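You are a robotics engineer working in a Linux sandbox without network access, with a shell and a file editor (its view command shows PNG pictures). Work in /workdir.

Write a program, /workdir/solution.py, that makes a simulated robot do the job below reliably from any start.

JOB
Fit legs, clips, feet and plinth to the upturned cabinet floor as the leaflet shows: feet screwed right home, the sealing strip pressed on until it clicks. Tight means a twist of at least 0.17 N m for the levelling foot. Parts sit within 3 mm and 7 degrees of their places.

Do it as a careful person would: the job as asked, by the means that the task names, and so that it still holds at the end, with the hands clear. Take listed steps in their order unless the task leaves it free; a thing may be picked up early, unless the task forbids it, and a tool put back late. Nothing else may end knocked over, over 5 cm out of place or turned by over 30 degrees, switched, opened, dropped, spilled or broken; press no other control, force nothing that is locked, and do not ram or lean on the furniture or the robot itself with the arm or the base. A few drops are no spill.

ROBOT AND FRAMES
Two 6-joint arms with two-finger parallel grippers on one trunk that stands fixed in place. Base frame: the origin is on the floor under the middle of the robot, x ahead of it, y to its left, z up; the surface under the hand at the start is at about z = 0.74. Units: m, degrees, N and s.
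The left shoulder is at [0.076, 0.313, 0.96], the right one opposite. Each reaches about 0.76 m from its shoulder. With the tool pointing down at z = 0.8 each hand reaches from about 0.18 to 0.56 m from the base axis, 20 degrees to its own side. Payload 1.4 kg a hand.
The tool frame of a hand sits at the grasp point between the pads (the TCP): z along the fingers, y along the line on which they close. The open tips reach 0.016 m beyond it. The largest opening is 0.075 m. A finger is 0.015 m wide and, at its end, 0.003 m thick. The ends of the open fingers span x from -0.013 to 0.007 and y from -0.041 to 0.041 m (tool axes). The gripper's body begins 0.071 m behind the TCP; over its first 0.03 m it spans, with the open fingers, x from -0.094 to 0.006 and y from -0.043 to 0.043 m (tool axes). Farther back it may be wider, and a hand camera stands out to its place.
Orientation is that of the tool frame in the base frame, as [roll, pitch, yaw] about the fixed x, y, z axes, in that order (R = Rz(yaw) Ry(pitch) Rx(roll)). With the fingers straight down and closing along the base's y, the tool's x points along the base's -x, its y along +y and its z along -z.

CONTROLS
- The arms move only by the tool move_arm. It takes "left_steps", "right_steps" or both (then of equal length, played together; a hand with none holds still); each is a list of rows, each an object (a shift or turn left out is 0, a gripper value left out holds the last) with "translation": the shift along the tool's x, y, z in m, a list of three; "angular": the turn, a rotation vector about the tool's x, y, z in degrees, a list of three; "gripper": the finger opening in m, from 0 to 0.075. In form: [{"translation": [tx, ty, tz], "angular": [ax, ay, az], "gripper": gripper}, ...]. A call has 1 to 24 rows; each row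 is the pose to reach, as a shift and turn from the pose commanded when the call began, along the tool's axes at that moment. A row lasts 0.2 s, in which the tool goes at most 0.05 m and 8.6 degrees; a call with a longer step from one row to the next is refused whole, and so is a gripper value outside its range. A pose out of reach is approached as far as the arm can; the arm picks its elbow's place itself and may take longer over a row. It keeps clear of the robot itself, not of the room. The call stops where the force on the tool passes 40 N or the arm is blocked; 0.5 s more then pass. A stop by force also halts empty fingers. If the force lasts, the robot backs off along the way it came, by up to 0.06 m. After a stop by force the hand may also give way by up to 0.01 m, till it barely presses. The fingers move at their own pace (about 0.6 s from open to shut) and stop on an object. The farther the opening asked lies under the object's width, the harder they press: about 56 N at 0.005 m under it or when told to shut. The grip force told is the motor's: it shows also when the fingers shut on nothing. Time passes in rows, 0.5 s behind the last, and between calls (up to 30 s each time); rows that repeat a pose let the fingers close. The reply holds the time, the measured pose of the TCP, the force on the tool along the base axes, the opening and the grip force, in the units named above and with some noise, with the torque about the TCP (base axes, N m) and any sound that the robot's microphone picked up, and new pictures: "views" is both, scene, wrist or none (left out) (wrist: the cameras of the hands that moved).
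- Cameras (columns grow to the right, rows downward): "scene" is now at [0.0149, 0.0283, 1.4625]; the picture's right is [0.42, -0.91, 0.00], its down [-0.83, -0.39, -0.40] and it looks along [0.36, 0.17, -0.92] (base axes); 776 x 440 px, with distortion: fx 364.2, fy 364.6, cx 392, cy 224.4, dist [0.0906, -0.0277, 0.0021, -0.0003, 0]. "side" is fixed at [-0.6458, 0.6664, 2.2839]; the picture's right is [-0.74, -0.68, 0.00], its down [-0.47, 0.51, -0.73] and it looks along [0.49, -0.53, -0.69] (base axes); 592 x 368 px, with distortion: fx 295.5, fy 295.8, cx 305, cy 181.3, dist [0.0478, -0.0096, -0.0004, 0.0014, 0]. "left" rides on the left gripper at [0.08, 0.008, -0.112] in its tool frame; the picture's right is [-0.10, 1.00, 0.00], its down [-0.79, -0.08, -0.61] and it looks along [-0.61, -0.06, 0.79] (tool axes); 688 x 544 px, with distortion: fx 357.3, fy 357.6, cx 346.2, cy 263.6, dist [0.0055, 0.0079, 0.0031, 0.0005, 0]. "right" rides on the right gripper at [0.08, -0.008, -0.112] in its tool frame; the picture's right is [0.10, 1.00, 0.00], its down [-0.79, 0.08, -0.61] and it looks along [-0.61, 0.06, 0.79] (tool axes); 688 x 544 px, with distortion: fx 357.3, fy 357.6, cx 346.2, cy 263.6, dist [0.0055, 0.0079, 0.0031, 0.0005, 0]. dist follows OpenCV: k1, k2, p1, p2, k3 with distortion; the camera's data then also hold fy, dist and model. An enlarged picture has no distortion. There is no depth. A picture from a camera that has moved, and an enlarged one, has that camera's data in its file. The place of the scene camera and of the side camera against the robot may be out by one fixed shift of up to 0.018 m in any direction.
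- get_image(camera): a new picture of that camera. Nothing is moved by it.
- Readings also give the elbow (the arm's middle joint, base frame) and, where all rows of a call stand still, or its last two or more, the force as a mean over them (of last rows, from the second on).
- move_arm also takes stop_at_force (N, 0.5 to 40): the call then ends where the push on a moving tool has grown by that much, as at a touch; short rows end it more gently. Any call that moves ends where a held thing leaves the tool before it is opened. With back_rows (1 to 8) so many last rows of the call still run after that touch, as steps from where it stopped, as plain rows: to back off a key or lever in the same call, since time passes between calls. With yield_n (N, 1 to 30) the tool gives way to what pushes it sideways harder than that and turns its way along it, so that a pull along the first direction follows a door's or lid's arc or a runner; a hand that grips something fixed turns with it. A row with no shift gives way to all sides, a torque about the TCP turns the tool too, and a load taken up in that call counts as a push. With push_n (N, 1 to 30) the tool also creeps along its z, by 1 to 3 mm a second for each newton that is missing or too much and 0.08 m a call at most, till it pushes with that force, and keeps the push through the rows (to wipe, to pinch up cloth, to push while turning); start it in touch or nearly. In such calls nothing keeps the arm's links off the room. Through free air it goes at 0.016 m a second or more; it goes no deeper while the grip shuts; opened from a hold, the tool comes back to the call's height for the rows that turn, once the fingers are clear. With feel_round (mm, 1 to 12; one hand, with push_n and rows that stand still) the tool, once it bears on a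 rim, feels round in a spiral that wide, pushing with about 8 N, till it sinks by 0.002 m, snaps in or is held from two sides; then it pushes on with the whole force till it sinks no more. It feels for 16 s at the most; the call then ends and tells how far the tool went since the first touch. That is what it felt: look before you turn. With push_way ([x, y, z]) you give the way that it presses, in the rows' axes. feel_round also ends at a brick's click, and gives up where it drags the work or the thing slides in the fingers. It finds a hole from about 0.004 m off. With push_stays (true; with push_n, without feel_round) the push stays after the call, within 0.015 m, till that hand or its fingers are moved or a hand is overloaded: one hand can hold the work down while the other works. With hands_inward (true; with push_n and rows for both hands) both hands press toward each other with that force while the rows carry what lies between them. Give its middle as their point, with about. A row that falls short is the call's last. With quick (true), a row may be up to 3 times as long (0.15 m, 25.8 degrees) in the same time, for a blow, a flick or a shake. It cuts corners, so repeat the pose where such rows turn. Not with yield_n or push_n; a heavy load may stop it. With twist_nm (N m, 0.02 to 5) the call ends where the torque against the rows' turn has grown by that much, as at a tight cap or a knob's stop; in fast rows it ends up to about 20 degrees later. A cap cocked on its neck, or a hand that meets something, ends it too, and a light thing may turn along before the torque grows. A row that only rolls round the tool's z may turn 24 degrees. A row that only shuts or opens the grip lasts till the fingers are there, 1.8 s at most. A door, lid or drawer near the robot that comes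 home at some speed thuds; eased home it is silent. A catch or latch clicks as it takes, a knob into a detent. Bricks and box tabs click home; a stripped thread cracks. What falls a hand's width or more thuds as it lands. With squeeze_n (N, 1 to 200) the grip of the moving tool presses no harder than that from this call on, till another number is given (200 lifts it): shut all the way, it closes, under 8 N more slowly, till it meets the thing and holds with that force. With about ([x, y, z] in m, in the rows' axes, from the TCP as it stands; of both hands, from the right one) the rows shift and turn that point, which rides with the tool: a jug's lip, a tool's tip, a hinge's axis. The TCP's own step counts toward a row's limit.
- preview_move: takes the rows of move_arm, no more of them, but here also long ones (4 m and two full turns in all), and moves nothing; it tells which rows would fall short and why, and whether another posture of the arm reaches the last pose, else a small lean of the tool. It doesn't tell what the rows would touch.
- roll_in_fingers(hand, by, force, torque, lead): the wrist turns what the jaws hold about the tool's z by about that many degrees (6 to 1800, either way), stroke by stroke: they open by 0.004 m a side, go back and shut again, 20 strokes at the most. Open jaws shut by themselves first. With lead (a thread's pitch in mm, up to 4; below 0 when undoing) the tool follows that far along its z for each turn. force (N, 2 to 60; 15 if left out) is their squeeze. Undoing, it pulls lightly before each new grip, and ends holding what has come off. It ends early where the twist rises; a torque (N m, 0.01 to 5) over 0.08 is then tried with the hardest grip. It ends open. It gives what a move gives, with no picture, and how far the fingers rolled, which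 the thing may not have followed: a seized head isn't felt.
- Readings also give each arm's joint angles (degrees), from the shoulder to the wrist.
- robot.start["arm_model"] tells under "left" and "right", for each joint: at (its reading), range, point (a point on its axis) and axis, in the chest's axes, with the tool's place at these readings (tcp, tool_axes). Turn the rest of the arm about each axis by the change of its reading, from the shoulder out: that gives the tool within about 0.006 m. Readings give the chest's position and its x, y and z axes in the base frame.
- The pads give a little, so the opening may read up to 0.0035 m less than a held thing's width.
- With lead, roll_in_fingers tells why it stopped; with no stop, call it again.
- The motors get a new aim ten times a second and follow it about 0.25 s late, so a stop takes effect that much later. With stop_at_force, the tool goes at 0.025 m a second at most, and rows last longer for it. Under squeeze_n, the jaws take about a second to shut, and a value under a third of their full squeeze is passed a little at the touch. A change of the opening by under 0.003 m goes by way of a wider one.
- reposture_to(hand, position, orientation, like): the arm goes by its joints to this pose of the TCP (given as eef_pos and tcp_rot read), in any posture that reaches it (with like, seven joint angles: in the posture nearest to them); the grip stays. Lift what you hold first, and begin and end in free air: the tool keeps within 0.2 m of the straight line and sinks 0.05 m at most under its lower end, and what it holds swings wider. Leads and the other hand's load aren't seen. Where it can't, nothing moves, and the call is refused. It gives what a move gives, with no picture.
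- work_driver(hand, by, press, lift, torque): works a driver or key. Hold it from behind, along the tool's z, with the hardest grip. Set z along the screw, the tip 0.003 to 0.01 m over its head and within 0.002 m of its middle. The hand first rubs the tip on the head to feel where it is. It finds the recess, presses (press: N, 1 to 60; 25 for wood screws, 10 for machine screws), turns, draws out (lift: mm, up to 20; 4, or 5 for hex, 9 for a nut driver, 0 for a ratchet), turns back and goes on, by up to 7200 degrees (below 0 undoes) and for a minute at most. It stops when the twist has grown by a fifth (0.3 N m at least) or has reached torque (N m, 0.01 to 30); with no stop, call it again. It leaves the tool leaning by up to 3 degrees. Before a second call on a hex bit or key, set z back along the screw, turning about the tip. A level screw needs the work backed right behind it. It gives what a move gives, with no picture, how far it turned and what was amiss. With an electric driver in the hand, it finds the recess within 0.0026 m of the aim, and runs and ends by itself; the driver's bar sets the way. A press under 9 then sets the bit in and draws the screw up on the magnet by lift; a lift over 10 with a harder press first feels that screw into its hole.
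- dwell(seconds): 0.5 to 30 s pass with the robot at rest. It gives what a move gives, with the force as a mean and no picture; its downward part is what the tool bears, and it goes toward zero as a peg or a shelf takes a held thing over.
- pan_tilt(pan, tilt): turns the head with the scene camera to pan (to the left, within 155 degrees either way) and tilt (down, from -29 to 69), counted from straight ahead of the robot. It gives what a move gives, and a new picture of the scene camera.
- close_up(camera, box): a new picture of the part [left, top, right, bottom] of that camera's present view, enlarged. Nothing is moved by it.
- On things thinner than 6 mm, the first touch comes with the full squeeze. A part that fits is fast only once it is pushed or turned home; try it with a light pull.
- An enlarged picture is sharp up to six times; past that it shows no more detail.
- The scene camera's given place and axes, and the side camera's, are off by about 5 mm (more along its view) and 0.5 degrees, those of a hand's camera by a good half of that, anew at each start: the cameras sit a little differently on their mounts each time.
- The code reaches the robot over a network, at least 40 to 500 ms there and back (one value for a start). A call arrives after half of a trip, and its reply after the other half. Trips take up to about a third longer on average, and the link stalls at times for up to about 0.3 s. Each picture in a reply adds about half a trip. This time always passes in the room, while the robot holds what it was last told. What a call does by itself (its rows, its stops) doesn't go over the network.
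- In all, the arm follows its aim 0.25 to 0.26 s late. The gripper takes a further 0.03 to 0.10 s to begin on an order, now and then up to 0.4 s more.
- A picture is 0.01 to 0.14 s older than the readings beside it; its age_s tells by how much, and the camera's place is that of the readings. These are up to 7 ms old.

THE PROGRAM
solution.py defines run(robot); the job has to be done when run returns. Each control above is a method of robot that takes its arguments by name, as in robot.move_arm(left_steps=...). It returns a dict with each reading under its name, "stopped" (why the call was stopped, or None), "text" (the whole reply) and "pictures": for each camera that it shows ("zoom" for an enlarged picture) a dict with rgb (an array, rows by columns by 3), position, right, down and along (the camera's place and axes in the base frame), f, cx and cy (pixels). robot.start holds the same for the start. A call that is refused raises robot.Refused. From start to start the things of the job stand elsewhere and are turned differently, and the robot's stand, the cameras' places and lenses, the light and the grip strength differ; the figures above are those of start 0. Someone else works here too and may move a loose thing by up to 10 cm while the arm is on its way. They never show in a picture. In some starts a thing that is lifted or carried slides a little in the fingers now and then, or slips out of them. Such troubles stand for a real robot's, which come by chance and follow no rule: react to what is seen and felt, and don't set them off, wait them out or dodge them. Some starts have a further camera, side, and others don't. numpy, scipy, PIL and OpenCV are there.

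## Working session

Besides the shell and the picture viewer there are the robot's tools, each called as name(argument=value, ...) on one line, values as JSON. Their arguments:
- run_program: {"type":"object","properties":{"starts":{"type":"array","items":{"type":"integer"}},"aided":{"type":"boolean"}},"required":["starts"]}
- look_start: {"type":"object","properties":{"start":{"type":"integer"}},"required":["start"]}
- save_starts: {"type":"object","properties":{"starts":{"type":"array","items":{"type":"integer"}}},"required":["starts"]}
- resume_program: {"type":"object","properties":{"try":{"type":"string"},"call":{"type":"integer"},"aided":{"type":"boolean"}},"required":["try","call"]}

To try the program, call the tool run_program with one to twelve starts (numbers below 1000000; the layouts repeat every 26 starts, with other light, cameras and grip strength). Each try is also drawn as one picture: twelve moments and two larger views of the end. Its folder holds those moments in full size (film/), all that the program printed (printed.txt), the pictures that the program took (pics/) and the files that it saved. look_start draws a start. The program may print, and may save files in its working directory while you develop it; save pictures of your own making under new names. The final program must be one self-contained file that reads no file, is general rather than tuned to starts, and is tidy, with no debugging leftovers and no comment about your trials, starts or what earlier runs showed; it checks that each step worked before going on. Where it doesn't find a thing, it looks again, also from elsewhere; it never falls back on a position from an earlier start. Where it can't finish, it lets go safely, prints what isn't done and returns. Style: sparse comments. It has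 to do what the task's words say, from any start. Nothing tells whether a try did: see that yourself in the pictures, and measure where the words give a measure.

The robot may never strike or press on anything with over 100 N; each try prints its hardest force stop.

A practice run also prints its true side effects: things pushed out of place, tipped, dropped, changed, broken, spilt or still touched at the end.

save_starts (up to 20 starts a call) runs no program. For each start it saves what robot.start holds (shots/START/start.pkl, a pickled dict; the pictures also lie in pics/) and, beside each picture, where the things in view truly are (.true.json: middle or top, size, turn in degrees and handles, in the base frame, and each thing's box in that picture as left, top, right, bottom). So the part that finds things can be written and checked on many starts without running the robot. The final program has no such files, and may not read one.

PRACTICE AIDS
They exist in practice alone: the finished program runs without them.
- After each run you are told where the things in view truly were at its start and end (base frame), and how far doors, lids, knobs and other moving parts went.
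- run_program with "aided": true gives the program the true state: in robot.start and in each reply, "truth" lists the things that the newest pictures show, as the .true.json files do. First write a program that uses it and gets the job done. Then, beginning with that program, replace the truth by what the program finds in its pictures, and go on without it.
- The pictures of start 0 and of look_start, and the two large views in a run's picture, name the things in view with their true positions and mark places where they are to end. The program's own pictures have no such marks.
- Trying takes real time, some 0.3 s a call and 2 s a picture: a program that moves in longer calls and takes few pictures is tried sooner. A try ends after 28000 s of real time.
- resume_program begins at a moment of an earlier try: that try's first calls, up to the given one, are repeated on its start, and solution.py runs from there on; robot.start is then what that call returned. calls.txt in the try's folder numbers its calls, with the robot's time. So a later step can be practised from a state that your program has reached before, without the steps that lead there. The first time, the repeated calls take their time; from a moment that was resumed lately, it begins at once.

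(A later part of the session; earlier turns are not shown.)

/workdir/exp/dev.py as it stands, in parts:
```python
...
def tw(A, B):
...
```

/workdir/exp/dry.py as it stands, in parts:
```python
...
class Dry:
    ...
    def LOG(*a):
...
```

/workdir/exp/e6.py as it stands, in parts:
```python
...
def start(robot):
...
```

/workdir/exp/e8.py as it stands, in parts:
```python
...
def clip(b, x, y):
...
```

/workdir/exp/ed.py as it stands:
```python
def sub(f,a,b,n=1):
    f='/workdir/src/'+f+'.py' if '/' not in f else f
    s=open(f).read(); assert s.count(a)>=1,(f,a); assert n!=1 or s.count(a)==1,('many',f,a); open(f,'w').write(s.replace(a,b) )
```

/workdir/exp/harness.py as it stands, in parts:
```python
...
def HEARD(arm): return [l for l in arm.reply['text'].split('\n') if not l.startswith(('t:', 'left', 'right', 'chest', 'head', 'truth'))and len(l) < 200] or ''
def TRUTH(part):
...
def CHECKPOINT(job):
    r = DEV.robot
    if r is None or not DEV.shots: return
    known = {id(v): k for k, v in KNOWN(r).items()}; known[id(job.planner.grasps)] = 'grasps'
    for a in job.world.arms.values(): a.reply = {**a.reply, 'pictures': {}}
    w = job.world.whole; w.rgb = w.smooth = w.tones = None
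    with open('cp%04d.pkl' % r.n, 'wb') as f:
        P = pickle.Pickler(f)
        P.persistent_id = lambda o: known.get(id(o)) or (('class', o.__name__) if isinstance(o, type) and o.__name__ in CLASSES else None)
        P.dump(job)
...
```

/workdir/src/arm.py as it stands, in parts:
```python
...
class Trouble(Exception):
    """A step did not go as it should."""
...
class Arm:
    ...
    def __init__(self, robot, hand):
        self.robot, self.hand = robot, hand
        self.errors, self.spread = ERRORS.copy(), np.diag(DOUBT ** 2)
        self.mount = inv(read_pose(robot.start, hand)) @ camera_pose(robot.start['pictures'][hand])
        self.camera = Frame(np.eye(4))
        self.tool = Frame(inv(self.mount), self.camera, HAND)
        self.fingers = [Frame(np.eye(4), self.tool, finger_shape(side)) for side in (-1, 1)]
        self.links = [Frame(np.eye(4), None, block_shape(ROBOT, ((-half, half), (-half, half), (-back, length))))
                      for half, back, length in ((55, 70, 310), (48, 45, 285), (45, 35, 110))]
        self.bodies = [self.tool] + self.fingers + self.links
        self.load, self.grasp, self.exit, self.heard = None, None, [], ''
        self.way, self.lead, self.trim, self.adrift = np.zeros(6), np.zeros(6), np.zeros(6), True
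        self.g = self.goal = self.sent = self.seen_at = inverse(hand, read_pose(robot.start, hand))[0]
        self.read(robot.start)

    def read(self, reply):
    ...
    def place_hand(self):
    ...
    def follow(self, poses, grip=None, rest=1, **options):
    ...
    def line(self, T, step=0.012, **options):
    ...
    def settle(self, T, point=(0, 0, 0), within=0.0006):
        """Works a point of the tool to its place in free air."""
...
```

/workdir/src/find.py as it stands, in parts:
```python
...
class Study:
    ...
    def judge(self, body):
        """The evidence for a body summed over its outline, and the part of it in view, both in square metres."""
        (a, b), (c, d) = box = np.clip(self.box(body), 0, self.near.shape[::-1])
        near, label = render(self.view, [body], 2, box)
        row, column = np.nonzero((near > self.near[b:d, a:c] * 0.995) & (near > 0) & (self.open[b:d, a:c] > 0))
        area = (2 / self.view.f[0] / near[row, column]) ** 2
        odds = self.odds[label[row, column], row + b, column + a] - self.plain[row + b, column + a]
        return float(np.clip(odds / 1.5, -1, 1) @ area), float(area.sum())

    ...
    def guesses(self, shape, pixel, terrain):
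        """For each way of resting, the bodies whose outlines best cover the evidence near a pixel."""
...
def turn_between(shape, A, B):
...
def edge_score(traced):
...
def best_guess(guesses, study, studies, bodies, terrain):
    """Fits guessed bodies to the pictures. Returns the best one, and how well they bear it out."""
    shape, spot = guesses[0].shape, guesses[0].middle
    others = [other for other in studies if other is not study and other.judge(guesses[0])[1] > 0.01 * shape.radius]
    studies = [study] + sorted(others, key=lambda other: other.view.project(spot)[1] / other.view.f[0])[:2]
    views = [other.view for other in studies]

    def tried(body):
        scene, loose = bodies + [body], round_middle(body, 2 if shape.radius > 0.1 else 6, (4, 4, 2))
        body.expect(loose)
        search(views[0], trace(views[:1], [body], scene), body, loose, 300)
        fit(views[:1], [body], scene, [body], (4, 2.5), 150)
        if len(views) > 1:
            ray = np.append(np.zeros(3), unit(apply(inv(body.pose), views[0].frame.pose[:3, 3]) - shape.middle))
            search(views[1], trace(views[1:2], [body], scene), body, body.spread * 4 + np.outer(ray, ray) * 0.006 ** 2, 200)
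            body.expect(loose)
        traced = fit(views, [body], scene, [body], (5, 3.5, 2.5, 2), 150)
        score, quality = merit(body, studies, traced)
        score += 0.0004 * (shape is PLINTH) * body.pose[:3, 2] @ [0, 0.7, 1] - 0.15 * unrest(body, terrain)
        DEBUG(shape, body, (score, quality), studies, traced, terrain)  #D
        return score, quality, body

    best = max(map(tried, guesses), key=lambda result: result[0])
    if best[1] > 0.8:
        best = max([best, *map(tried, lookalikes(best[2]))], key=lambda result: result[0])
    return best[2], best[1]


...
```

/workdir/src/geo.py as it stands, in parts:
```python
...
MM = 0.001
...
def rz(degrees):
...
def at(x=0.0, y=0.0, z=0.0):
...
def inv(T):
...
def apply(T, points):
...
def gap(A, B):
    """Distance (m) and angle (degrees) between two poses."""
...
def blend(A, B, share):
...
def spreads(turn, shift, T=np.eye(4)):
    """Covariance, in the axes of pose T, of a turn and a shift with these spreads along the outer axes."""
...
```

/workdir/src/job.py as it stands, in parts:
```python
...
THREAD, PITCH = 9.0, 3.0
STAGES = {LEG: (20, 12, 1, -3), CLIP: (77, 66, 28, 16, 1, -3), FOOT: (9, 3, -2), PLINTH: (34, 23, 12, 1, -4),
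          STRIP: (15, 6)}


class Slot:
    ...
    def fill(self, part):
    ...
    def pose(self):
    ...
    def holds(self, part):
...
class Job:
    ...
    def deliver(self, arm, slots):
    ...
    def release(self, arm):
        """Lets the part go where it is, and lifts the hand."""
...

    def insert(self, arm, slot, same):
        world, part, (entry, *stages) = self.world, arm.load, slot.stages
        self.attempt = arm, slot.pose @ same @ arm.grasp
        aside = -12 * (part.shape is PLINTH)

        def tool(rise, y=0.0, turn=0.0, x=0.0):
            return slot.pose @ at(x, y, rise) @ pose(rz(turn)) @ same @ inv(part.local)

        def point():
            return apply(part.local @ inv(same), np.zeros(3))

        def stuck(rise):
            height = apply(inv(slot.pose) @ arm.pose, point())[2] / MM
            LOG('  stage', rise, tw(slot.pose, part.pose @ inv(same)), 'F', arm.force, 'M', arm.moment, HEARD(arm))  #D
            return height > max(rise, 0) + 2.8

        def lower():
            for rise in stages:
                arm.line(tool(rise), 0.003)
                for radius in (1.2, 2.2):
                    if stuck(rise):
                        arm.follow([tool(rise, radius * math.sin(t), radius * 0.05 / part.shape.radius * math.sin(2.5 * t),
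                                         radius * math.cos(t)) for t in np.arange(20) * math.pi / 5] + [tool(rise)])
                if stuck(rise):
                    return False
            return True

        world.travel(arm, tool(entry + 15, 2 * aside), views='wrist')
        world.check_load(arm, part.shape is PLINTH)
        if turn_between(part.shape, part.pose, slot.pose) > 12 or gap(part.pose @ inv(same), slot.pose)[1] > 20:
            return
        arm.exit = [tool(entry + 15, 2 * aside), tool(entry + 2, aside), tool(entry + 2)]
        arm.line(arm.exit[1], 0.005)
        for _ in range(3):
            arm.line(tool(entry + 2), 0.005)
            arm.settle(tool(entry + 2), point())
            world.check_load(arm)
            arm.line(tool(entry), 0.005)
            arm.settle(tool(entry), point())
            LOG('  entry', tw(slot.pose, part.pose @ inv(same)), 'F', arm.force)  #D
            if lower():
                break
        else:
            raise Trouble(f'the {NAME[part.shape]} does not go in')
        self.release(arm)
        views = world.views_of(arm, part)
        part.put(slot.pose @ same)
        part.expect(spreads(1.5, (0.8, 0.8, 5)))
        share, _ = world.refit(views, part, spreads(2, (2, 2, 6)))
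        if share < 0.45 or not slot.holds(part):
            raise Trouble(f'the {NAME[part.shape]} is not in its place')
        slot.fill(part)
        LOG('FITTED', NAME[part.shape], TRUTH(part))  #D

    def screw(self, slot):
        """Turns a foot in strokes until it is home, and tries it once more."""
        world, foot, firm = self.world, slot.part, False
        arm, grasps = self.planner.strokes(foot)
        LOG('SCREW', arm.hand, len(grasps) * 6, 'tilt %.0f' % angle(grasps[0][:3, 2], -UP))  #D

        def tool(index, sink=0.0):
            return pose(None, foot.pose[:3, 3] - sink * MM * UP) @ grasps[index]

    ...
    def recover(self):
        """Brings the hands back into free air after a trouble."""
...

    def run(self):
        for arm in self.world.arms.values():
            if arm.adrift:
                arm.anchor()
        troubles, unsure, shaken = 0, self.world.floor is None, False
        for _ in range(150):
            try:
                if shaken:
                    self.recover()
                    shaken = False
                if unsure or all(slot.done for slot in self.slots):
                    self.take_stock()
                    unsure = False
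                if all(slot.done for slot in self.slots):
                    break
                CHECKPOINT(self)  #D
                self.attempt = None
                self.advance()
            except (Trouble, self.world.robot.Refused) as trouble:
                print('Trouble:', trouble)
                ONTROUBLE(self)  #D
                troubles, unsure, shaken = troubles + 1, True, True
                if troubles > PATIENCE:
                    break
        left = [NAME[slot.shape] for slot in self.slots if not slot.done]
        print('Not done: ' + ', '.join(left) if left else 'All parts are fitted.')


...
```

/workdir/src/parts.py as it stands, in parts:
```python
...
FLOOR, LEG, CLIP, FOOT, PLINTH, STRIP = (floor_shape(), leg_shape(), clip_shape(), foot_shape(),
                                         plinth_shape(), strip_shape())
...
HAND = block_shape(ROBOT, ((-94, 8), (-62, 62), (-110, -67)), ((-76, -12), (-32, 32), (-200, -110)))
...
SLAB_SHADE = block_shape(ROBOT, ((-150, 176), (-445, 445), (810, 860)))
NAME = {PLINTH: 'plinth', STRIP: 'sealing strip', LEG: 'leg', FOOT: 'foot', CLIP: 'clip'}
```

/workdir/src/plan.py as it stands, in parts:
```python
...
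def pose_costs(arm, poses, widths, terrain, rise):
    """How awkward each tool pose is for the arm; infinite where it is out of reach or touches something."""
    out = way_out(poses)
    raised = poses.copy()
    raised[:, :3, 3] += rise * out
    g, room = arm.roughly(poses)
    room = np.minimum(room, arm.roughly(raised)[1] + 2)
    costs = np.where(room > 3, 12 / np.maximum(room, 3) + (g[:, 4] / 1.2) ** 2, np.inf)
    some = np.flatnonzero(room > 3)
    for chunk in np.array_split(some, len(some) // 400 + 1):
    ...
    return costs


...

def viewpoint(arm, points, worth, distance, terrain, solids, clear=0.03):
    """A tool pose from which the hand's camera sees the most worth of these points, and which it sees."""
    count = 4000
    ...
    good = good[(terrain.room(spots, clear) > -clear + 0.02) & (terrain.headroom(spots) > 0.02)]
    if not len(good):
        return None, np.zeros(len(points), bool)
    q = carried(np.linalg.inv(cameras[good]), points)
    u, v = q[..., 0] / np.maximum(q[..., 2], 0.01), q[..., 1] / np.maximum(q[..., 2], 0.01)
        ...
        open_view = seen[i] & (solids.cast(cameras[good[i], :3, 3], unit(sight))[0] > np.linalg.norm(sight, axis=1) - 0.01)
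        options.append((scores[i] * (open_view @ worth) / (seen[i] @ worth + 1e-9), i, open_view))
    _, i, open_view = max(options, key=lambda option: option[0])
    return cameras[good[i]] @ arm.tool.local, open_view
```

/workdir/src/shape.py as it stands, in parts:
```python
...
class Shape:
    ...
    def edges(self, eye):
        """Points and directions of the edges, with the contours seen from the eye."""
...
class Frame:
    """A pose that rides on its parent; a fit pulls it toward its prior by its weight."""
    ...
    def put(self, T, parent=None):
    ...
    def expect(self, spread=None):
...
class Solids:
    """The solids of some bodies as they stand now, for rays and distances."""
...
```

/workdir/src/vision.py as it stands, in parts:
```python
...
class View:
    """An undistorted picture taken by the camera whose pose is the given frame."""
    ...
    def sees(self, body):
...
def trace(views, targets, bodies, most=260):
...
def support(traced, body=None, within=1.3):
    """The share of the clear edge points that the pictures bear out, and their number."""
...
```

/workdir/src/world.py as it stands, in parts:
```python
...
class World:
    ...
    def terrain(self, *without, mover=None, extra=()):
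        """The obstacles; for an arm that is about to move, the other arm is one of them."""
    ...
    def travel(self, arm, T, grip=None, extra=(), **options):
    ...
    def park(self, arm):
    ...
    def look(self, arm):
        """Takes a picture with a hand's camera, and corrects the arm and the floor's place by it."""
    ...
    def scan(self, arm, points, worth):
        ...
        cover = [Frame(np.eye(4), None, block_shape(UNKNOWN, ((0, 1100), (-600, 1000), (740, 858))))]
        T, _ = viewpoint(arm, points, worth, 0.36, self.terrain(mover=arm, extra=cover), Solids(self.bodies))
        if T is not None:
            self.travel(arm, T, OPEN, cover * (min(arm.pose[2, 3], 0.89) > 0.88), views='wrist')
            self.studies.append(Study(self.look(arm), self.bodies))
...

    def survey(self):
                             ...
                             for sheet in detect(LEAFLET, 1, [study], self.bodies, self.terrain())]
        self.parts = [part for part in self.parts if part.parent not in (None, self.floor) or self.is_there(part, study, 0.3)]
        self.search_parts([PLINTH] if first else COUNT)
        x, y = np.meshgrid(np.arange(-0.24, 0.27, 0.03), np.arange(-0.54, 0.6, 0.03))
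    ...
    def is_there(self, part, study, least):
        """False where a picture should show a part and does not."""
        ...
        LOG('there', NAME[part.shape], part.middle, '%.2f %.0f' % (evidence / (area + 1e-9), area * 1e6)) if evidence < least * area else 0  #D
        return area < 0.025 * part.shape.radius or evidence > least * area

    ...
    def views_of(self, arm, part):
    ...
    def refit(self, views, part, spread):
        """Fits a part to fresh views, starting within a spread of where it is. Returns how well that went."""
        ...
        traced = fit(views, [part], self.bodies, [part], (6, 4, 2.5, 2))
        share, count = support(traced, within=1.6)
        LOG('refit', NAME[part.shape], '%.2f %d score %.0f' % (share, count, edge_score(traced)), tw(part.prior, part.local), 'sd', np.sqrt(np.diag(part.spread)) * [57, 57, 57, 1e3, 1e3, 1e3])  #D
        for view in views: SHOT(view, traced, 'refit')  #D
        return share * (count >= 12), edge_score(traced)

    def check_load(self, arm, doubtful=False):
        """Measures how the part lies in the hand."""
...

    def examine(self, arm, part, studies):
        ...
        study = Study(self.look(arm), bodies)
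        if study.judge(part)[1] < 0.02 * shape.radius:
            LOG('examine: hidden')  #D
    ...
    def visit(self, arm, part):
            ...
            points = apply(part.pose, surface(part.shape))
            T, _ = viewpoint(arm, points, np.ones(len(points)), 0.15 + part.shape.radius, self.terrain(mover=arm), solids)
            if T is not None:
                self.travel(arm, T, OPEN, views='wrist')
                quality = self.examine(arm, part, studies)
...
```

```bash
cd /workdir && ls runs/018_start11/*.jpg | xargs -n1 basename | tr '\n' ' '; sed -n '15,48p' runs/018_start11/out.txt | uniq | cut -c1-150; python3 tools/dj.py 018_start11 1,2,3,4,5,6
```

```text
d001_c19_examine.jpg d002_c20_examine.jpg d003_c25_refit.jpg d004_c26_refit.jpg d005_c33_refit.jpg d006_c47_refit.jpg d007_c61_refit.jpg d008_c81_refit.jpg d009_c88_refit.jpg d010_c102_refit.jpg d011_c116_refit.jpg d012_c136_refit.jpg d013_c143_refit.jpg d014_c143_refit.jpg d015_c143_refit.jpg d016_c143_refit.jpg d017_c143_refit.jpg d018_c143_refit.jpg d019_c155_refit.jpg d020_c169_refit.jpg d021_c169_refit.jpg d022_c169_refit.jpg d023_c169_refit.jpg d024_c169_refit.jpg d025_c169_refit.jpg d026_c190_refit.jpg d027_c194_refit.jpg d028_c203_refit.jpg d029_c204_examine.jpg d030_c205_examine.jpg d031_c210_refit.jpg d032_c211_refit.jpg d033_c216_refit.jpg d034_c224_refit.jpg d035_c225_examine.jpg d036_c226_examine.jpg d037_c231_refit.jpg d038_c232_refit.jpg d039_c238_refit.jpg d040_c245_refit.jpg d041_c246_examine.jpg d042_c247_examine.jpg d043_c248_examine.jpg d044_c249_examine.jpg d045_c254_refit.jpg d046_c255_refit.jpg d047_c262_refit.jpg d048_c275_refit.jpg d049_c286_refit.jpg d050_c287_examine.jpg d051_c288_examine.jpg d052_c289_examine.jpg d053_c294_refit.jpg d054_c295_refit.jpg d055_c302_refit.jpg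 d056_c313_refit.jpg d057_c314_examine.jpg d058_c315_examine.jpg d059_c320_refit.jpg d060_c321_refit.jpg d061_c327_examine.jpg d062_c328_examine.jpg d063_c333_refit.jpg d064_c335_refit.jpg d065_c335_refit.jpg d066_c335_refit.jpg d067_c335_refit.jpg d068_c335_refit.jpg d069_c347_refit.jpg d070_c347_refit.jpg d071_c347_refit.jpg d072_c347_refit.jpg d073_c347_refit.jpg [14 33] travel left [0.45 0.56 0.98] 1 cut 0.0
[15 37] look left sup 0.77 111 floor 0.23 13 cam [-0.97 -0.45 -0.59 -7.42 -4.24 -1.17] floor [ 0.   -0.14 -0.  ]
[15 37] travel left [0.35 0.73 0.94] 1 cut 0.0
[16 40] look left sup 0.64 39 floor 0.00 0 cam [-0.19  0.26  0.21  1.68  1.12 -0.49] floor [0. 0. 0.]
[16 40] look left sup 0.69 39 floor 0.00 0 cam [-0.18  0.28  0.22  1.64  1.16 -0.55] floor [0. 0. 0.]
[16 40] look left sup 0.62 39 floor 0.00 0 cam [-0.19  0.27  0.21  1.71  1.1  -0.56] floor [0. 0. 0.]
[16 40] travel left [0.12 0.58 1.  ] 1 cut 0.0
[17 43] REPORT cpu 21 extent [ 0.32 -0.42  1.14  0.82] missing {}
[17 43]     plinth [0.52 0.59 0.8 ] truth: d [ 0.  2. -1.] tilt 0/0
[17 43]     sealing strip [ 0.52 -0.2   0.76] truth: d [ 2.  1. -2.] tilt 0/6
[17 43]     leg [0.64 0.44 0.8 ] truth: d [0. 0. 0.] tilt 0/3
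[17 43]     leg [0.46 0.39 0.8 ] truth: d [-0. -0.  1.] tilt 0/1
[17 43]     leg [ 0.46 -0.05  0.8 ] truth: d [ 0. -0. -0.] tilt 0/1
[17 43]     leg [ 0.58 -0.09  0.8 ] truth: d [ 1.  1. -0.] tilt 0/2
[17 43]     foot [0.41 0.52 0.77] truth: d [-0.  0. -0.] tilt 0/1
[17 43]     foot [0.33 0.01 0.76] truth: d [ 0. -0. -2.] tilt 23/23
[17 43]     foot [ 0.59 -0.26  0.76] truth: d [ 0.  0. -2.] tilt 0/1
[17 43]     foot [0.55 0.66 0.76] truth: d [ 3.  1. -3.] tilt 0/1
[17 43]     clip [0.35 0.42 0.76] truth: d [0. 0. 0.] tilt 21/20
[17 43]     clip [ 0.39 -0.13  0.76] truth: d [ 1.  0. -2.] tilt 0/0
[17 43] FETCH leg [0.46 0.39 0.8 ] left cost 1.6 truth: d [-0. -0.  1.] tilt 0/1
[17 43] travel left [0.49 0.34 0.83] 2 cut 0.0
[18 62] look left sup 0.90 124 floor 0.87 95 cam [ 0.21  0.11  0.22 -2.08  0.55  0.71] floor [ 0.03 -0.1   0.18]
[18 62] examine: hidden
[18 62] travel left [0.41 0.34 0.82] 2 cut 0.0
[19 65] look left sup 0.81 179 floor 0.81 156 cam [ 0.34  0.13 -0.1  -2.56 -2.77  0.68] floor [ 0.05  0.16 -0.18]
[19 65] examine leg q 1.74 ev 0.83 moved [ 0.84 -0.07 -0.75] 1 deg truth: d [-2. -0.  1.] tilt 0/1
[19 65] plan left cost 1.6 grasp [-0.26  0.   66.97] tilt in part 15 world 16 gap 90 112
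[19 65] travel left [0.46 0.39 0.87] 2 cut 0.0
[20 70] look left sup 0.90 124 floor 0.94 86 cam [ 0.1   0.14  0.03  0.61 -0.12  0.01] floor [-0.04 -0.02  0.2 ]
[20 70] examine leg q 1.69 ev 0.85 moved [-1.14 -0.1   0.78] 1 deg truth: d [-0. -0.  1.] tilt 0/1
[20 70] plan left cost -1.3 grasp [-0.26  0.   66.97] tilt in part 15 world 16 gap 1 1
[23 76] at [-0.    0.28  0.12  1.16  0.73  1.57] [-0.5 -0.7  1.5]
[24 78] shut 26.6 of 27.8 58.7 [-1.2  0.   1.1]
```

View /workdir/out/a.png

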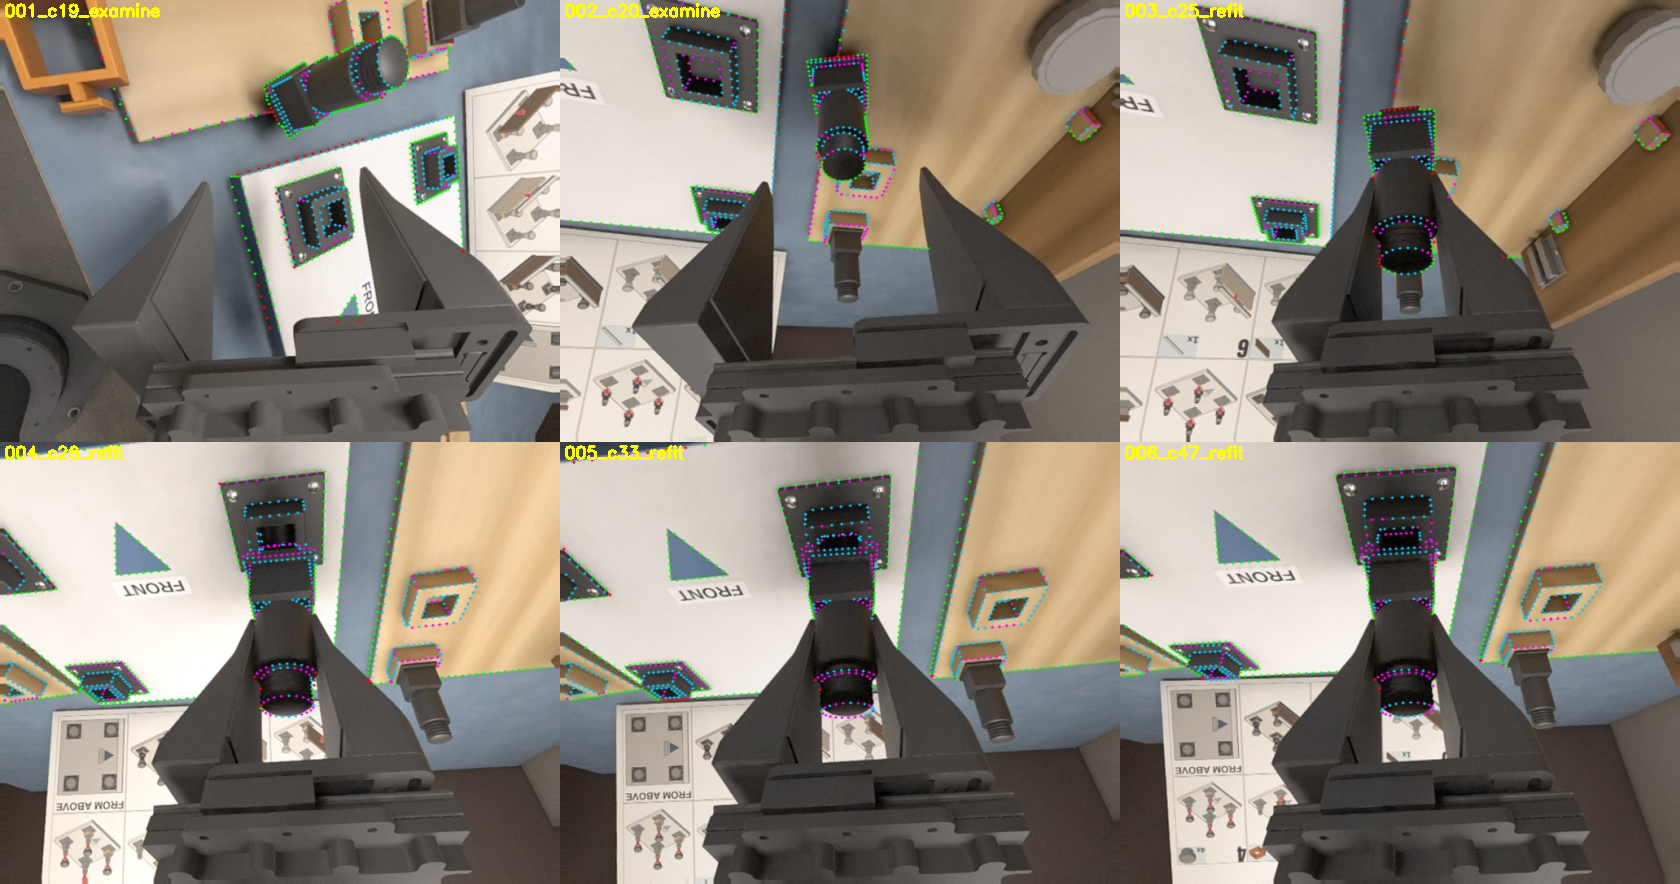

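```bash
cd /workdir && sed -n '49,95p' runs/018_start11/out.txt | uniq | cut -c1-150
```

```text
[25 80] look left sup 0.86 146 floor 0.92 119 cam [ 0.04 -0.03 -0.01 -0.33 -0.15  0.35] floor [-0.01 -0.03 -0.09]
[25 80] refit leg 0.78 59 score 34 [ 0.2  -0.68 -0.01  2.37  0.03  1.82] sd [0.15 0.41 0.48 0.28 0.15 0.38]
[25 80] DELIVER leg left [('insert', 0.7), ('insert', 2.5), ('insert', inf), ('insert', inf)]
[25 80] travel left [0.47 0.3  0.86] 1 cut 0.0
[26 82] look left sup 0.97 234 floor 0.98 170 cam [-0.05  0.08  0.04  0.38  0.31 -0.67] floor [-0.    0.03  0.08]
[26 82] refit leg 0.82 34 score 16 [ 0.1   4.13 -0.   -1.7   0.08  1.69] sd [0.18 0.58 0.57 0.47 0.15 0.49]
[33 91] look left sup 0.92 223 floor 0.90 162 cam [ 0.11  0.08  0.06  0.12 -0.43 -0.06] floor [-0.01  0.12 -0.01]
[33 91] refit leg 0.92 26 score 8 [  0.01  10.45  -2.34 -10.11   0.44   3.8 ] sd [0.24 0.67 0.81 0.46 0.23 0.41]
[37 97]   entry [-0.01 -0.19  0.24  0.    0.44 20.32] F [-1.4 -0.1 -0.3]
[38 98]   stage 12 [-0.41 -0.21  0.24 -0.07 -1.34 13.98] F [-3.7  0.  14.9] M [-0.04  0.15 -0.02] 
[39 100]   stage 1 [-0.51 -0.12  0.08  1.48 -3.1   8.18] F [-8.8 -0.2 30.6] M [-0.04  0.24 -0.04] 
[40 105]   stage 1 [-0.31 -0.12  0.11 -0.77  0.02  8.77] F [-10.1  -0.6  28.1] M [-0.07  0.29  0.  ] 
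[41 110]   stage 1 [ 0.29 -0.28  0.02 -0.01  2.6   8.89] F [-9.3 -1.1 28.3] M [-0.03  0.3  -0.03] 
[47 118] look left sup 0.99 203 floor 0.99 146 cam [ 0.08  0.17  0.03  0.27 -0.03 -0.81] floor [-0.01  0.05  0.19]
[47 118] refit leg 0.93 30 score 7 [-0.08  0.62 -0.4   0.04 -0.05 -0.31] sd [0.23 0.7  0.85 0.52 0.21 0.35]
[52 124]   entry [ 0.1  -0.08  0.33 -0.33  1.15 20.71] F [ 1.1  0.6 -0.2]
[53 126]   stage 12 [ 0.16 -0.08  0.33 -0.83  1.23 15.14] F [0.2 0.4 3.6] M [0.01 0.06 0.  ] 
[54 131]   stage 12 [ 0.66  0.09 -0.19 -1.32  3.79 16.47] F [-1.   0.2  0.4] M [ 0.    0.01 -0.03] 
[55 136]   stage 12 [ 0.95  0.02 -0.23 -0.96  5.82 16.27] F [-1.3  0.8  1. ] M [ 0.01  0.   -0.01] 
[61 143] look left sup 0.99 201 floor 0.99 144 cam [-0.06 -0.07  0.05 -0.62  0.16  0.01] floor [-0.03 -0.11  0.06]
[61 143] refit leg 0.91 33 score 8 [-0.6   1.94  0.22 -1.08 -0.59 -0.19] sd [0.33 0.6  0.76 0.43 0.23 0.35]
[66 150]   entry [-0.15  0.06 -0.16  0.42 -1.96 20.21] F [ 2.   0.4 -1.2]
[67 151]   stage 12 [-0.29  0.06 -0.16  0.21 -2.27 14.46] F [-3.2  0.2  8.6] M [-0.06  0.1  -0.07] 
[68 153]   stage 1 [-0.39  0.05 -0.16  0.02 -2.64 10.17] F [-9.1 -0.6 27. ] M [-0.13  0.27 -0.02] 
[69 158]   stage 1 [ 0.2  -0.02  0.1  -0.71  0.62 11.1 ] F [-9.2  0.9 26.6] M [-0.09  0.27 -0.04] 
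[70 163]   stage 1 [ 0.4  -0.09 -0.08  1.11  3.34 10.98] F [-8.6 -0.1 26.1] M [-0.08  0.29 -0.04] 
Trouble: the leg does not go in
[70 163] TROUBLE the leg does not go in <- advance:1975 deliver:2090 insert:2179
[80 170] overview ['1.00 211', '0.90 20', '0.80 102'] [0.55 0.2  0.74] -90.15266995300564
[80 170] REPORT cpu 26 extent [ 0.32 -0.42  1.14  0.82] missing {}
[80 170]     plinth [0.52 0.59 0.8 ] truth: d [ 1.  2. -1.] tilt 0/0
[80 170]     sealing strip [ 0.52 -0.2   0.76] truth: d [ 0.  0. -2.] tilt 0/6
[80 170]     leg [0.64 0.44 0.8 ] truth: d [ 0. -0. -0.] tilt 0/3
[80 170]     leg [ 0.46 -0.05  0.8 ] truth: d [-0. -1. -0.] tilt 0/1
[80 170]     leg [ 0.58 -0.09  0.8 ] truth: d [-0.  0. -0.] tilt 0/2
[80 170]     foot [0.41 0.52 0.77] truth: d [ 0.  0. -1.] tilt 0/1
[80 170]     foot [0.33 0.01 0.76] truth: d [-0. -0. -2.] tilt 23/23
[80 170]     foot [ 0.59 -0.26  0.76] truth: d [-1. -0. -2.] tilt 0/1
[80 170]     foot [0.55 0.66 0.76] truth: d [ 4.  0. -3.] tilt 0/1
[80 170]     clip [0.35 0.42 0.76] truth: d [ 0.  0. -0.] tilt 21/20
[80 170]     clip [ 0.39 -0.13  0.76] truth: d [-0.  0. -1.] tilt 0/0
[80 170] DELIVER leg left [('insert', 1.1), ('insert', 2.4), ('insert', 0.8), ('insert', inf)]
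[80 170] travel left [0.63 0.3  0.86] 1 cut 0.0
```

```bash
cd /workdir && python3 tools/dj.py 018_start11 56,61,62,63,64,55; cat exp/why.py; python3 exp/why.py 018_start19/cp0102.pkl "0.556,0.003" 2>&1 | tail -20
```

```text
exec(open('/workdir/exp/lib.py').read())
def why(job,part):
    w=job.world; G=job.planner.grasps[part.shape]; ter=w.terrain(part); P=part.pose@G.poses
    print(NAME[part.shape],part.middle,'axes\n',part.pose[:3,:3],'slab',tw(np.eye(4),w.slab.pose))
    for arm in w.arms.values():
        room=arm.roughly(P)[1]; pts=carried(P,hand_points(G.widths,G.widths+PLAY_ROOM)); head=ter.headroom(pts)
        free=(ter.height(pts,slice(None))<(pts[...,2]-NEED-0.0015)[...,None]).sum(-1); lev=(np.append(-0.004,ter.MARGINS)[free]-NEED).min(-1)
        print(arm.hand,'reach',(room>3).sum(),'head',(head>0).sum(),'level',(lev>0).sum(),'r&h',((room>3)&(head>0)).sum(),'r&l',((room>3)&(lev>0)).sum(),'h&l',((head>0)&(lev>0)).sum(),'cost',np.isfinite(pose_costs(arm,P,G.widths,ter,0.05)).sum())
        sc=np.minimum(np.minimum(room/3,head*1e3),lev*1e3)
        for i in np.argsort(-sc)[:4]: print('   ',G.poses[i][:3,3]*1e3,'z',P[i][:3,2],'y',P[i][:3,1],'room %.0f head %.0f lev %.0f'%(room[i],head[i]*1e3,lev[i]*1e3),np.degrees(arm.roughly(P[i])[0]).round())
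if __name__=='__main__' and len(sys.argv)>2:
    path=sorted(glob.glob(f'/workdir/runs/{sys.argv[1]}/cp*.pkl'))[0] if '.pkl' not in sys.argv[1] else '/workdir/runs/'+sys.argv[1]
    job=restore(None,path); p=np.array(eval(sys.argv[2])); why(job,min(job.world.parts,key=lambda q:np.linalg.norm(q.middle[:2]-p)))
leg [0.56 0.   0.77] axes
 [[-0.01 -1.   -0.05]
 [ 0.16 -0.05  0.99]
 [-0.99  0.    0.16]] slab [-0.01 -0.83  0.   13.78 -2.82 -2.52]
left reach 169 head 600 level 5 r&h 169 r&l 0 h&l 5 cost 0
    [-7.46  2.   68.07] z [ 0.25 -0.1  -0.96] y [0.97 0.01 0.26] room 1 head 38 lev 5 [-34.  77.  27.  62.  -3.  58.]
    [-7.73  2.07 66.  ] z [ 0.25  0.16 -0.95] y [-0.97 -0.01 -0.26] room -3 head 38 lev -1 [ -30.   69.   43.   62.  -15. -120.]
    [-5.46  5.46 68.07] z [ 0.69 -0.11 -0.72] y [-0.71  0.07 -0.7 ] room 11 head 38 lev -4 [ -29.   49.  102.  -11.  -14. -106.]
    [-4.9  4.9 70. ] z [ 0.63 -0.37 -0.68] y [-0.71  0.07 -0.7 ] room 15 head 38 lev -4 [ -23.   51.  103.  -19.    5. -102.]
right reach 30 head 600 level 5 r&h 30 r&l 0 h&l 5 cost 0
    [-7.73  2.07 66.  ] z [ 0.25  0.16 -0.95] y [0.97 0.01 0.26] room 0 head 38 lev 0 [ 29.  65.  56.  44.  -1. 118.]
    [-7.46  2.   68.07] z [ 0.25 -0.1  -0.96] y [0.97 0.01 0.26] room -5 head 38 lev 5 [ 33.  78.  26.  69.  13. 123.]
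    [-7.73  0.   63.93] z [-0.02  0.41 -0.91] y [ 1.    0.05 -0.  ] room -6 head 38 lev 14 [ 23.  87.  14.  72. -22. 112.]
    [-7.46  2.   63.93] z [ 0.23  0.41 -0.88] y [-0.97 -0.01 -0.26] room 34 head 38 lev -4 [ 33.  67.  50.  40. -13. -58.]
```

View /workdir/out/a.png

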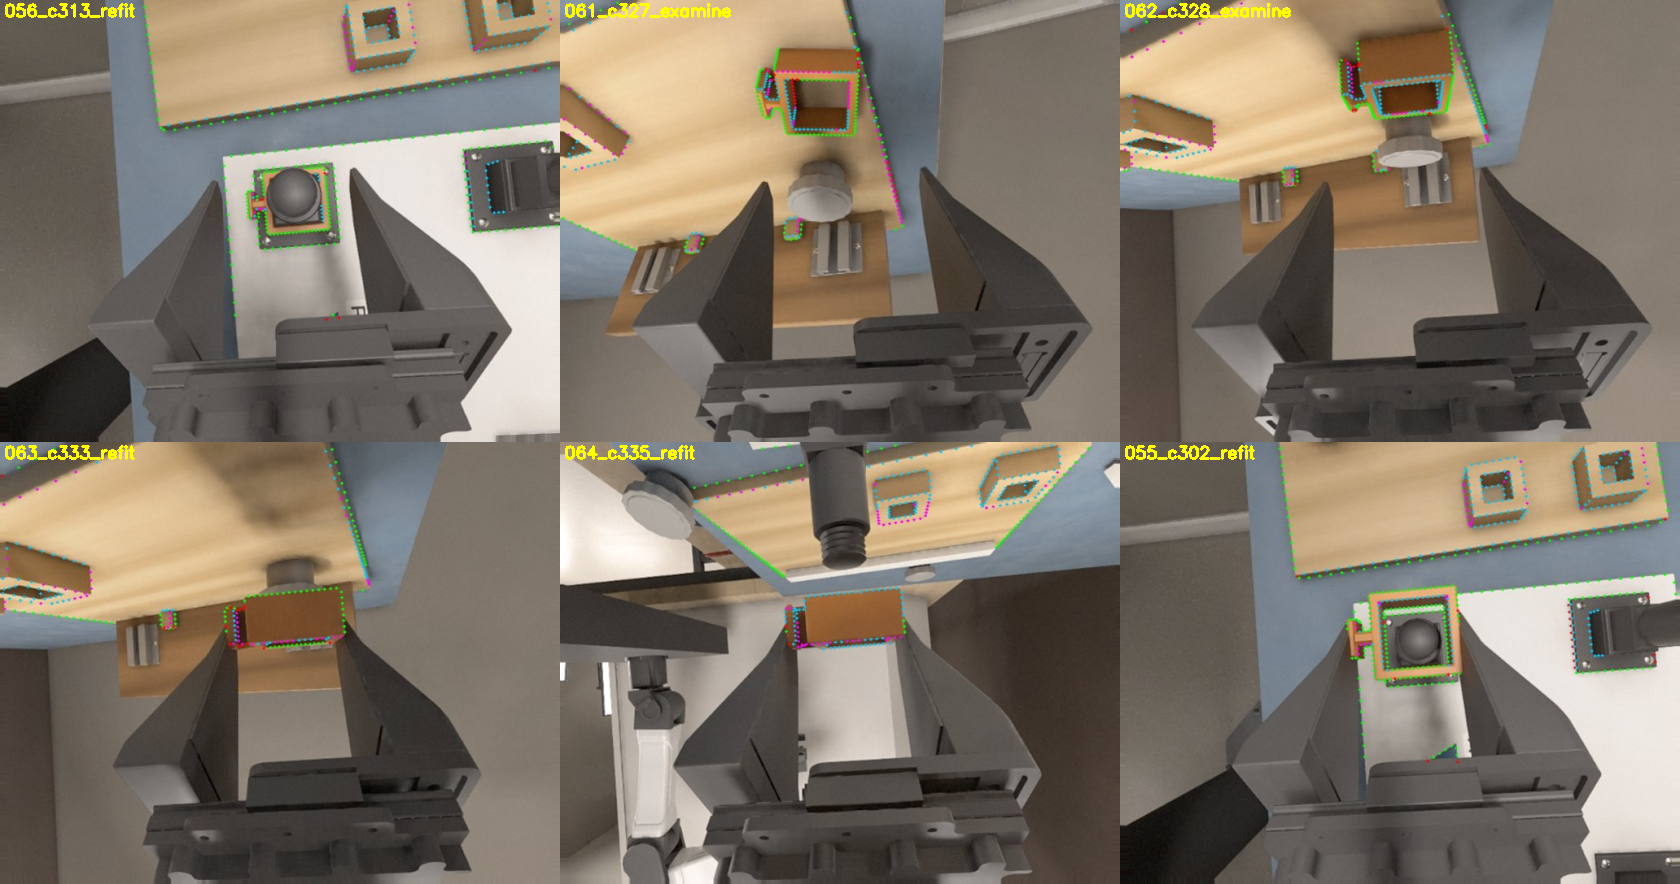

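```bash
cd /workdir && cp -r src src_018 && cat > /tmp/e.py <<'EOF'
exec(open('/workdir/exp/ed.py').read())
# informative area
sub('find', '''        """The evidence for a body summed over its outline, and the part of it in view, both in square metres."""''',
 '''        """The evidence for a body, and the area where it would stand out from what is behind it (square metres)."""''')
sub('find', '''np.nonzero((near > self.near[b:d, a:c] * 0.995) & (near > 0) & (self.open[b:d, a:c] > 0))''',
 '''np.nonzero((near > self.near[b:d, a:c] * 0.995) & (near > 0) & (self.open[b:d, a:c] > 0)
                                 & (label != self.label[b:d, a:c]))''')
sub('find', "other.judge(guesses[0])[1] > 0.01 * shape.radius", "other.judge(guesses[0])[1] > 0.008 * shape.radius")
sub('world', "return area < 0.025 * part.shape.radius or evidence > least * area", "return area < 0.015 * part.shape.radius or evidence > least * area")
sub('world', "if study.judge(part)[1] < 0.02 * shape.radius:", "if study.judge(part)[1] < 0.008 * shape.radius:")
sub('world', "self.parts = [part for part in self.parts if part.parent not in (None, self.floor) or self.is_there(part, study, 0.3)]",
 "self.parts = [part for part in self.parts if part.parent not in (None, self.floor)\n                      or self.is_there(part, study, 0.3 if part.parent is None else 0)]")
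# support on all edges where few are clear
sub('world', '''        share, count = support(traced, within=1.6)
''', '''        share, count = support(traced, within=1.6)
        if count < 12:
            share = 0.45 + edge_score(traced) / (sum(len(edges.trust) for edges in traced) + 1)
''')
sub('world', "        return share * (count >= 12), edge_score(traced)", "        return share, edge_score(traced)")
# clearness
sub('arm', '''        self.tool = Frame(inv(self.mount), self.camera, HAND)
''', '''        self.tool = Frame(inv(self.mount), self.camera, HAND)
        self.lens = View(robot.start['pictures'][hand], self.camera)
''')
sub('world', '''    def check_load(self, arm, doubtful=False):''', '''    def clearness(self, arm, part, T):
        """How many clear edge points of a part the hand's camera would see with the tool at T."""
        arm.camera.local, arm.lens.hiders = T @ inv(arm.tool.local), [arm.tool, *arm.fingers, Frame(self.slab.pose, None, SLAB_SHADE)]
        count = support(trace([arm.lens], [part], self.bodies))[1]
        arm.place_hand()
        return count

    def check_load(self, arm, doubtful=False):''')
sub('plan', '''def viewpoint(arm, points, worth, distance, terrain, solids, clear=0.03):
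    """A tool pose from which the hand's camera sees the most worth of these points, and which it sees."""''',
'''def viewpoints(arm, points, worth, distance, terrain, solids, clear=0.03):
    """The tool poses from which the hand's camera sees the most worth of these points, each with its score."""''')
sub('plan', '''    if not len(good):
        return None, np.zeros(len(points), bool)
''', '''    if not len(good):
        return []
''')
sub('plan', '''        options.append((scores[i] * (open_view @ worth) / (seen[i] @ worth + 1e-9), i, open_view))
    _, i, open_view = max(options, key=lambda option: option[0])
    return cameras[good[i]] @ arm.tool.local, open_view''',
'''        options.append((scores[i] * (open_view @ worth) / (seen[i] @ worth + 1e-9), cameras[good[i]] @ arm.tool.local))
    return sorted(options, key=lambda option: -option[0])''')
sub('world', '''        T, _ = viewpoint(arm, points, worth, 0.36, self.terrain(mover=arm, extra=cover), Solids(self.bodies))
        if T is not None:
''', '''        for _, T in viewpoints(arm, points, worth, 0.36, self.terrain(mover=arm, extra=cover), Solids(self.bodies))[:1]:
''')
sub('world', '''            T, _ = viewpoint(arm, points, np.ones(len(points)), 0.15 + part.shape.radius, self.terrain(mover=arm), solids)
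            if T is not None:
''', '''            options = viewpoints(arm, points, np.ones(len(points)), 0.15 + part.shape.radius, self.terrain(mover=arm), solids)
            if options:
                _, T = max(options[:20], key=lambda option: option[0] * self.clearness(arm, part, option[1]))
''')
# camera should look down
sub('plan', '''    costs = np.where(room > 3, 12 / np.maximum(room, 3) + (g[:, 4] / 1.2) ** 2, np.inf)
''', '''    gazing_off = np.clip(poses[:, 2, :3] @ [-0.61, 0, 0.79] + 0.6, 0, 0.6)
    costs = np.where(room > 3, 12 / np.maximum(room, 3) + (g[:, 4] / 1.2) ** 2 + 6 * gazing_off, np.inf)
''')
s=open('/workdir/src/job.py').read()
a=s.index('    def insert(self'); b=s.index('    def screw(self')
s=s[:a]+'''    def insert(self, arm, slot, same):
        world, part, (entry, *stages) = self.world, arm.load, slot.stages
        self.attempt = arm, slot.pose @ same @ arm.grasp
        aside, miss = -12 * (part.shape is PLINTH), np.zeros(3)

        def tool(rise, x=0.0, y=0.0, turn=0.0):
            return slot.pose @ at(x, y, rise) @ pose(rz(turn)) @ same @ inv(part.local)

        def point():
            return apply(part.local @ inv(same), np.zeros(3))

        def sinks(rise, offset):
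            arm.line(tool(rise, *offset), 0.003)
            LOG('  stage', rise, offset, tw(slot.pose, part.pose @ inv(same)), 'F', arm.force, 'M', arm.moment, HEARD(arm))  #D
            return apply(inv(slot.pose) @ arm.pose, point())[2] / MM < max(rise + 4.5, 3 if part.shape is FOOT else 5)

        hovers = [tool(entry + 15, 0, 2 * aside)]
        if part.shape is LEG:
            around = np.array([tool(entry + 15, 55 * math.cos(t), 55 * math.sin(t)) for t in np.arange(8) * math.pi / 4])
            hovers += list(around[self.planner.costs(arm, around, arm.width, world.terrain(), 0.02) < 12])
        world.travel(arm, max(hovers, key=lambda T: world.clearness(arm, part, T)), views='wrist')
        world.check_load(arm, part.shape is PLINTH)
        if turn_between(part.shape, part.pose, slot.pose) > 12 or gap(part.pose @ inv(same), slot.pose)[1] > 20:
            return
        arm.exit = [tool(entry + 15, 0, 2 * aside), tool(entry + 2, 0, aside), tool(entry + 2)]
        arm.line(tool(entry + 8, 0, 2 * aside), rest=0)
        arm.follow([blend(*arm.exit[1:], share / 3) for share in range(4)], views='wrist')
        if part.shape is LEG:
            world.look(arm)
        else:
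            world.check_load(arm)
        arm.line(tool(entry), 0.005)
        arm.settle(tool(entry), point())
        LOG('  entry', tw(slot.pose, part.pose @ inv(same)), 'F', arm.force)  #D
        for rise in stages:
            for peck in PECKS * PECK_SIZE[part.shape]:
                if peck.any():
                    arm.line(tool(rise + 13, *(miss + peck)), 0.004)
                    arm.settle(tool(rise + 13, *(miss + peck)), point())
                if sinks(rise, miss + peck):
                    miss = miss + peck
                    break
            else:
                raise Trouble(f'the {NAME[part.shape]} does not go in')
        self.release(arm)
        views = world.views_of(arm, part)
        part.put(slot.pose @ same)
        part.expect(spreads(1.5, (0.8, 0.8, 5)) if part.shape is not LEG else spreads(1, (0.5, 0.5, 1.5)))
        share, _ = world.refit(views, part, spreads(2, (2, 2, 6)))
        if share < 0.45 or not slot.holds(part):
            raise Trouble(f'the {NAME[part.shape]} is not in its place')
        slot.fill(part)
        LOG('FITTED', NAME[part.shape], TRUTH(part))  #D

'''+s[b:]
open('/workdir/src/job.py','w').write(s)
sub('job', '''STAGES = {LEG: (20, 12, 1, -3), CLIP: (77, 66, 28, 16, 1, -3), FOOT: (9, 3, -2), PLINTH: (34, 23, 12, 1, -4),
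          STRIP: (15, 6)}
''', '''STAGES = {LEG: (21, 9, -3), CLIP: (78, 66, 53, 16, -3), FOOT: (10, -3), PLINTH: (33, 20, -4), STRIP: (16, 3.5)}
PECKS = np.array([(0, 0, 0), (0, 1, 0), (0, -1, 0), (1, 0, 1), (-1, 0, -1), (0, 0.4, -1), (0, -0.4, 1)])
PECK_SIZE = {LEG: (3, 3, 3), CLIP: (2, 2, 4), FOOT: (3, 3, 0), PLINTH: (2, 1.3, 0.6), STRIP: (0, 1.2, 0.5)}
''')
sub('job', '''        left = [NAME[slot.shape] for slot in self.slots if not slot.done]
''', '''        self.stand_back()
        left = [NAME[slot.shape] for slot in self.slots if not slot.done]
''')
sub('job', '''    def run(self):
''', '''    def stand_back(self):
        """Sets down whatever a hand still holds, and takes the hands away."""
        for arm in 3 * list(self.world.arms.values()):
            try:
                if arm.load is not None or arm.exit or arm.adrift:
                    self.recover()
                if arm.load is not None:
                    self.deliver(arm, [])
                self.world.park(arm)
            except (Trouble, self.world.robot.Refused) as trouble:
                print('Trouble:', trouble)

    def run(self):
''')
sub('/workdir/exp/harness.py', "    w = job.world.whole; w.rgb = w.smooth = w.tones = None\n", "    for w in [job.world.whole] + [a.lens for a in job.world.arms.values()]: w.rgb = w.smooth = w.tones = None\n")
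EOF
python3 /tmp/e.py && cat exp/dry.py; grep -n "viewpoint(" src/*.py
```

```text
exec(open('/workdir/exp/lib.py').read())
import inspect
class Dry:
    class Refused(Exception): pass
    def __init__(s): s.n=0; s.last={'t':0}; s.truth=[]; s.floor=None; s.t=0; s.tot=0
    def bind(s,job):
        s.job=job; s.T={h:chain(h,a.sent)[0] for h,a in job.world.arms.items()}; s.w={h:a.width for h,a in job.world.arms.items()}
    def reply(s,stopped=None):
        r={'t':s.t,'stopped':stopped,'text':'','pictures':{}}
        for h,T in s.T.items():
            r.update({h+'_eef_pos':T[:3,3],h+'_tcp_rot':Rotation.from_matrix(T[:3,:3]).as_euler('xyz',degrees=True),h+'_ft_force':[0,0,0],h+'_moment':[0,0,0],h+'_width':s.w[h],h+'_grasp_force':0,h+'_joint angles':[0]*7})
        s.n+=1; s.last=r; return r
    def reposture_to(s,hand,position,orientation,like):
        s.T[hand]=pose(Rotation.from_euler('xyz',orientation,degrees=True).as_matrix(),position); return s.reply()
    def move_arm(s,**kw):
        h='left' if 'left_steps' in kw else 'right'; rows=kw[h+'_steps']; T0=s.T[h]; s.t+=0.5; assert 1<=len(rows)<=24
        for r in rows:
            T=twisted(T0,np.r_[np.radians(r['angular']),r['translation']]); d,a=gap(s.T[h],T); assert d<0.05 and a<8.6; s.T[h]=T; s.t+=0.2
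            if inverse(h,T)[1]<-1.2: print('   !!! out of range',h,np.degrees(inverse(h,T)[0]),[f.function for f in inspect.stack()[1:7]]); break
            if 'twist_nm' in kw:
                s.tot+=a
                if s.tot>1090: return s.reply('twist')
            if 'gripper' in r:
                s.w[h]=r['gripper']
                if r['gripper']==0:
                    for f in inspect.stack(0):
                        if f.function=='shut': s.w[h]=f.frame.f_locals['width']-0.002
                        if f.function=='screw': s.w[h]=0.047
                        if f.function=='scoop': s.w[h]=0.015
                        if f.function=='recover': s.w[h]=s.job.world.arms[h].width
        if 'twist_nm' not in kw and not any(f.function=='screw' for f in inspect.stack(0)): s.tot=0
        return s.reply()
World.look=lambda *a:None; World.examine=lambda *a:2; World.check_load=lambda *a:None; World.views_of=lambda *a:[]; World.refit=lambda *a:(1,1)
World.survey=lambda s:[s.park(a) for a in s.arms.values()]
_scr=Job.screw
def screw(s,slot): DEV.robot.tot=0; return _scr(s,slot)
Job.screw=screw
QUIET=len(sys.argv)>2
if QUIET:
    _L=LOG
    def LOG(*a):
        if a[0]=='travel':
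            if float(a[-1].split()[1])>0: _L(*a)
        elif a[0] in ('TROUBLE','SCREW') or (a[0]=='DELIVER' and (len({o[0] for o in a[3]})>1 or min(o[1] for o in a[3])>12)) or (a[0]=='FETCH' and float(a[4].split()[1])>14): _L(*a[:5])
path=sorted(glob.glob(f'/workdir/runs/{sys.argv[1]}/cp*.pkl'))[0] if '.pkl' not in sys.argv[1] else '/workdir/runs/'+sys.argv[1]
r=DEV.robot=Dry(); DEV.shots=False; job=restore(r,path); r.bind(job); DEV.world=job.world
t=time.time(); job.run(); print(sys.argv[1],'calls',r.n,'sim %.0f cpu %.0f'%(r.t,time.time()-t))
```

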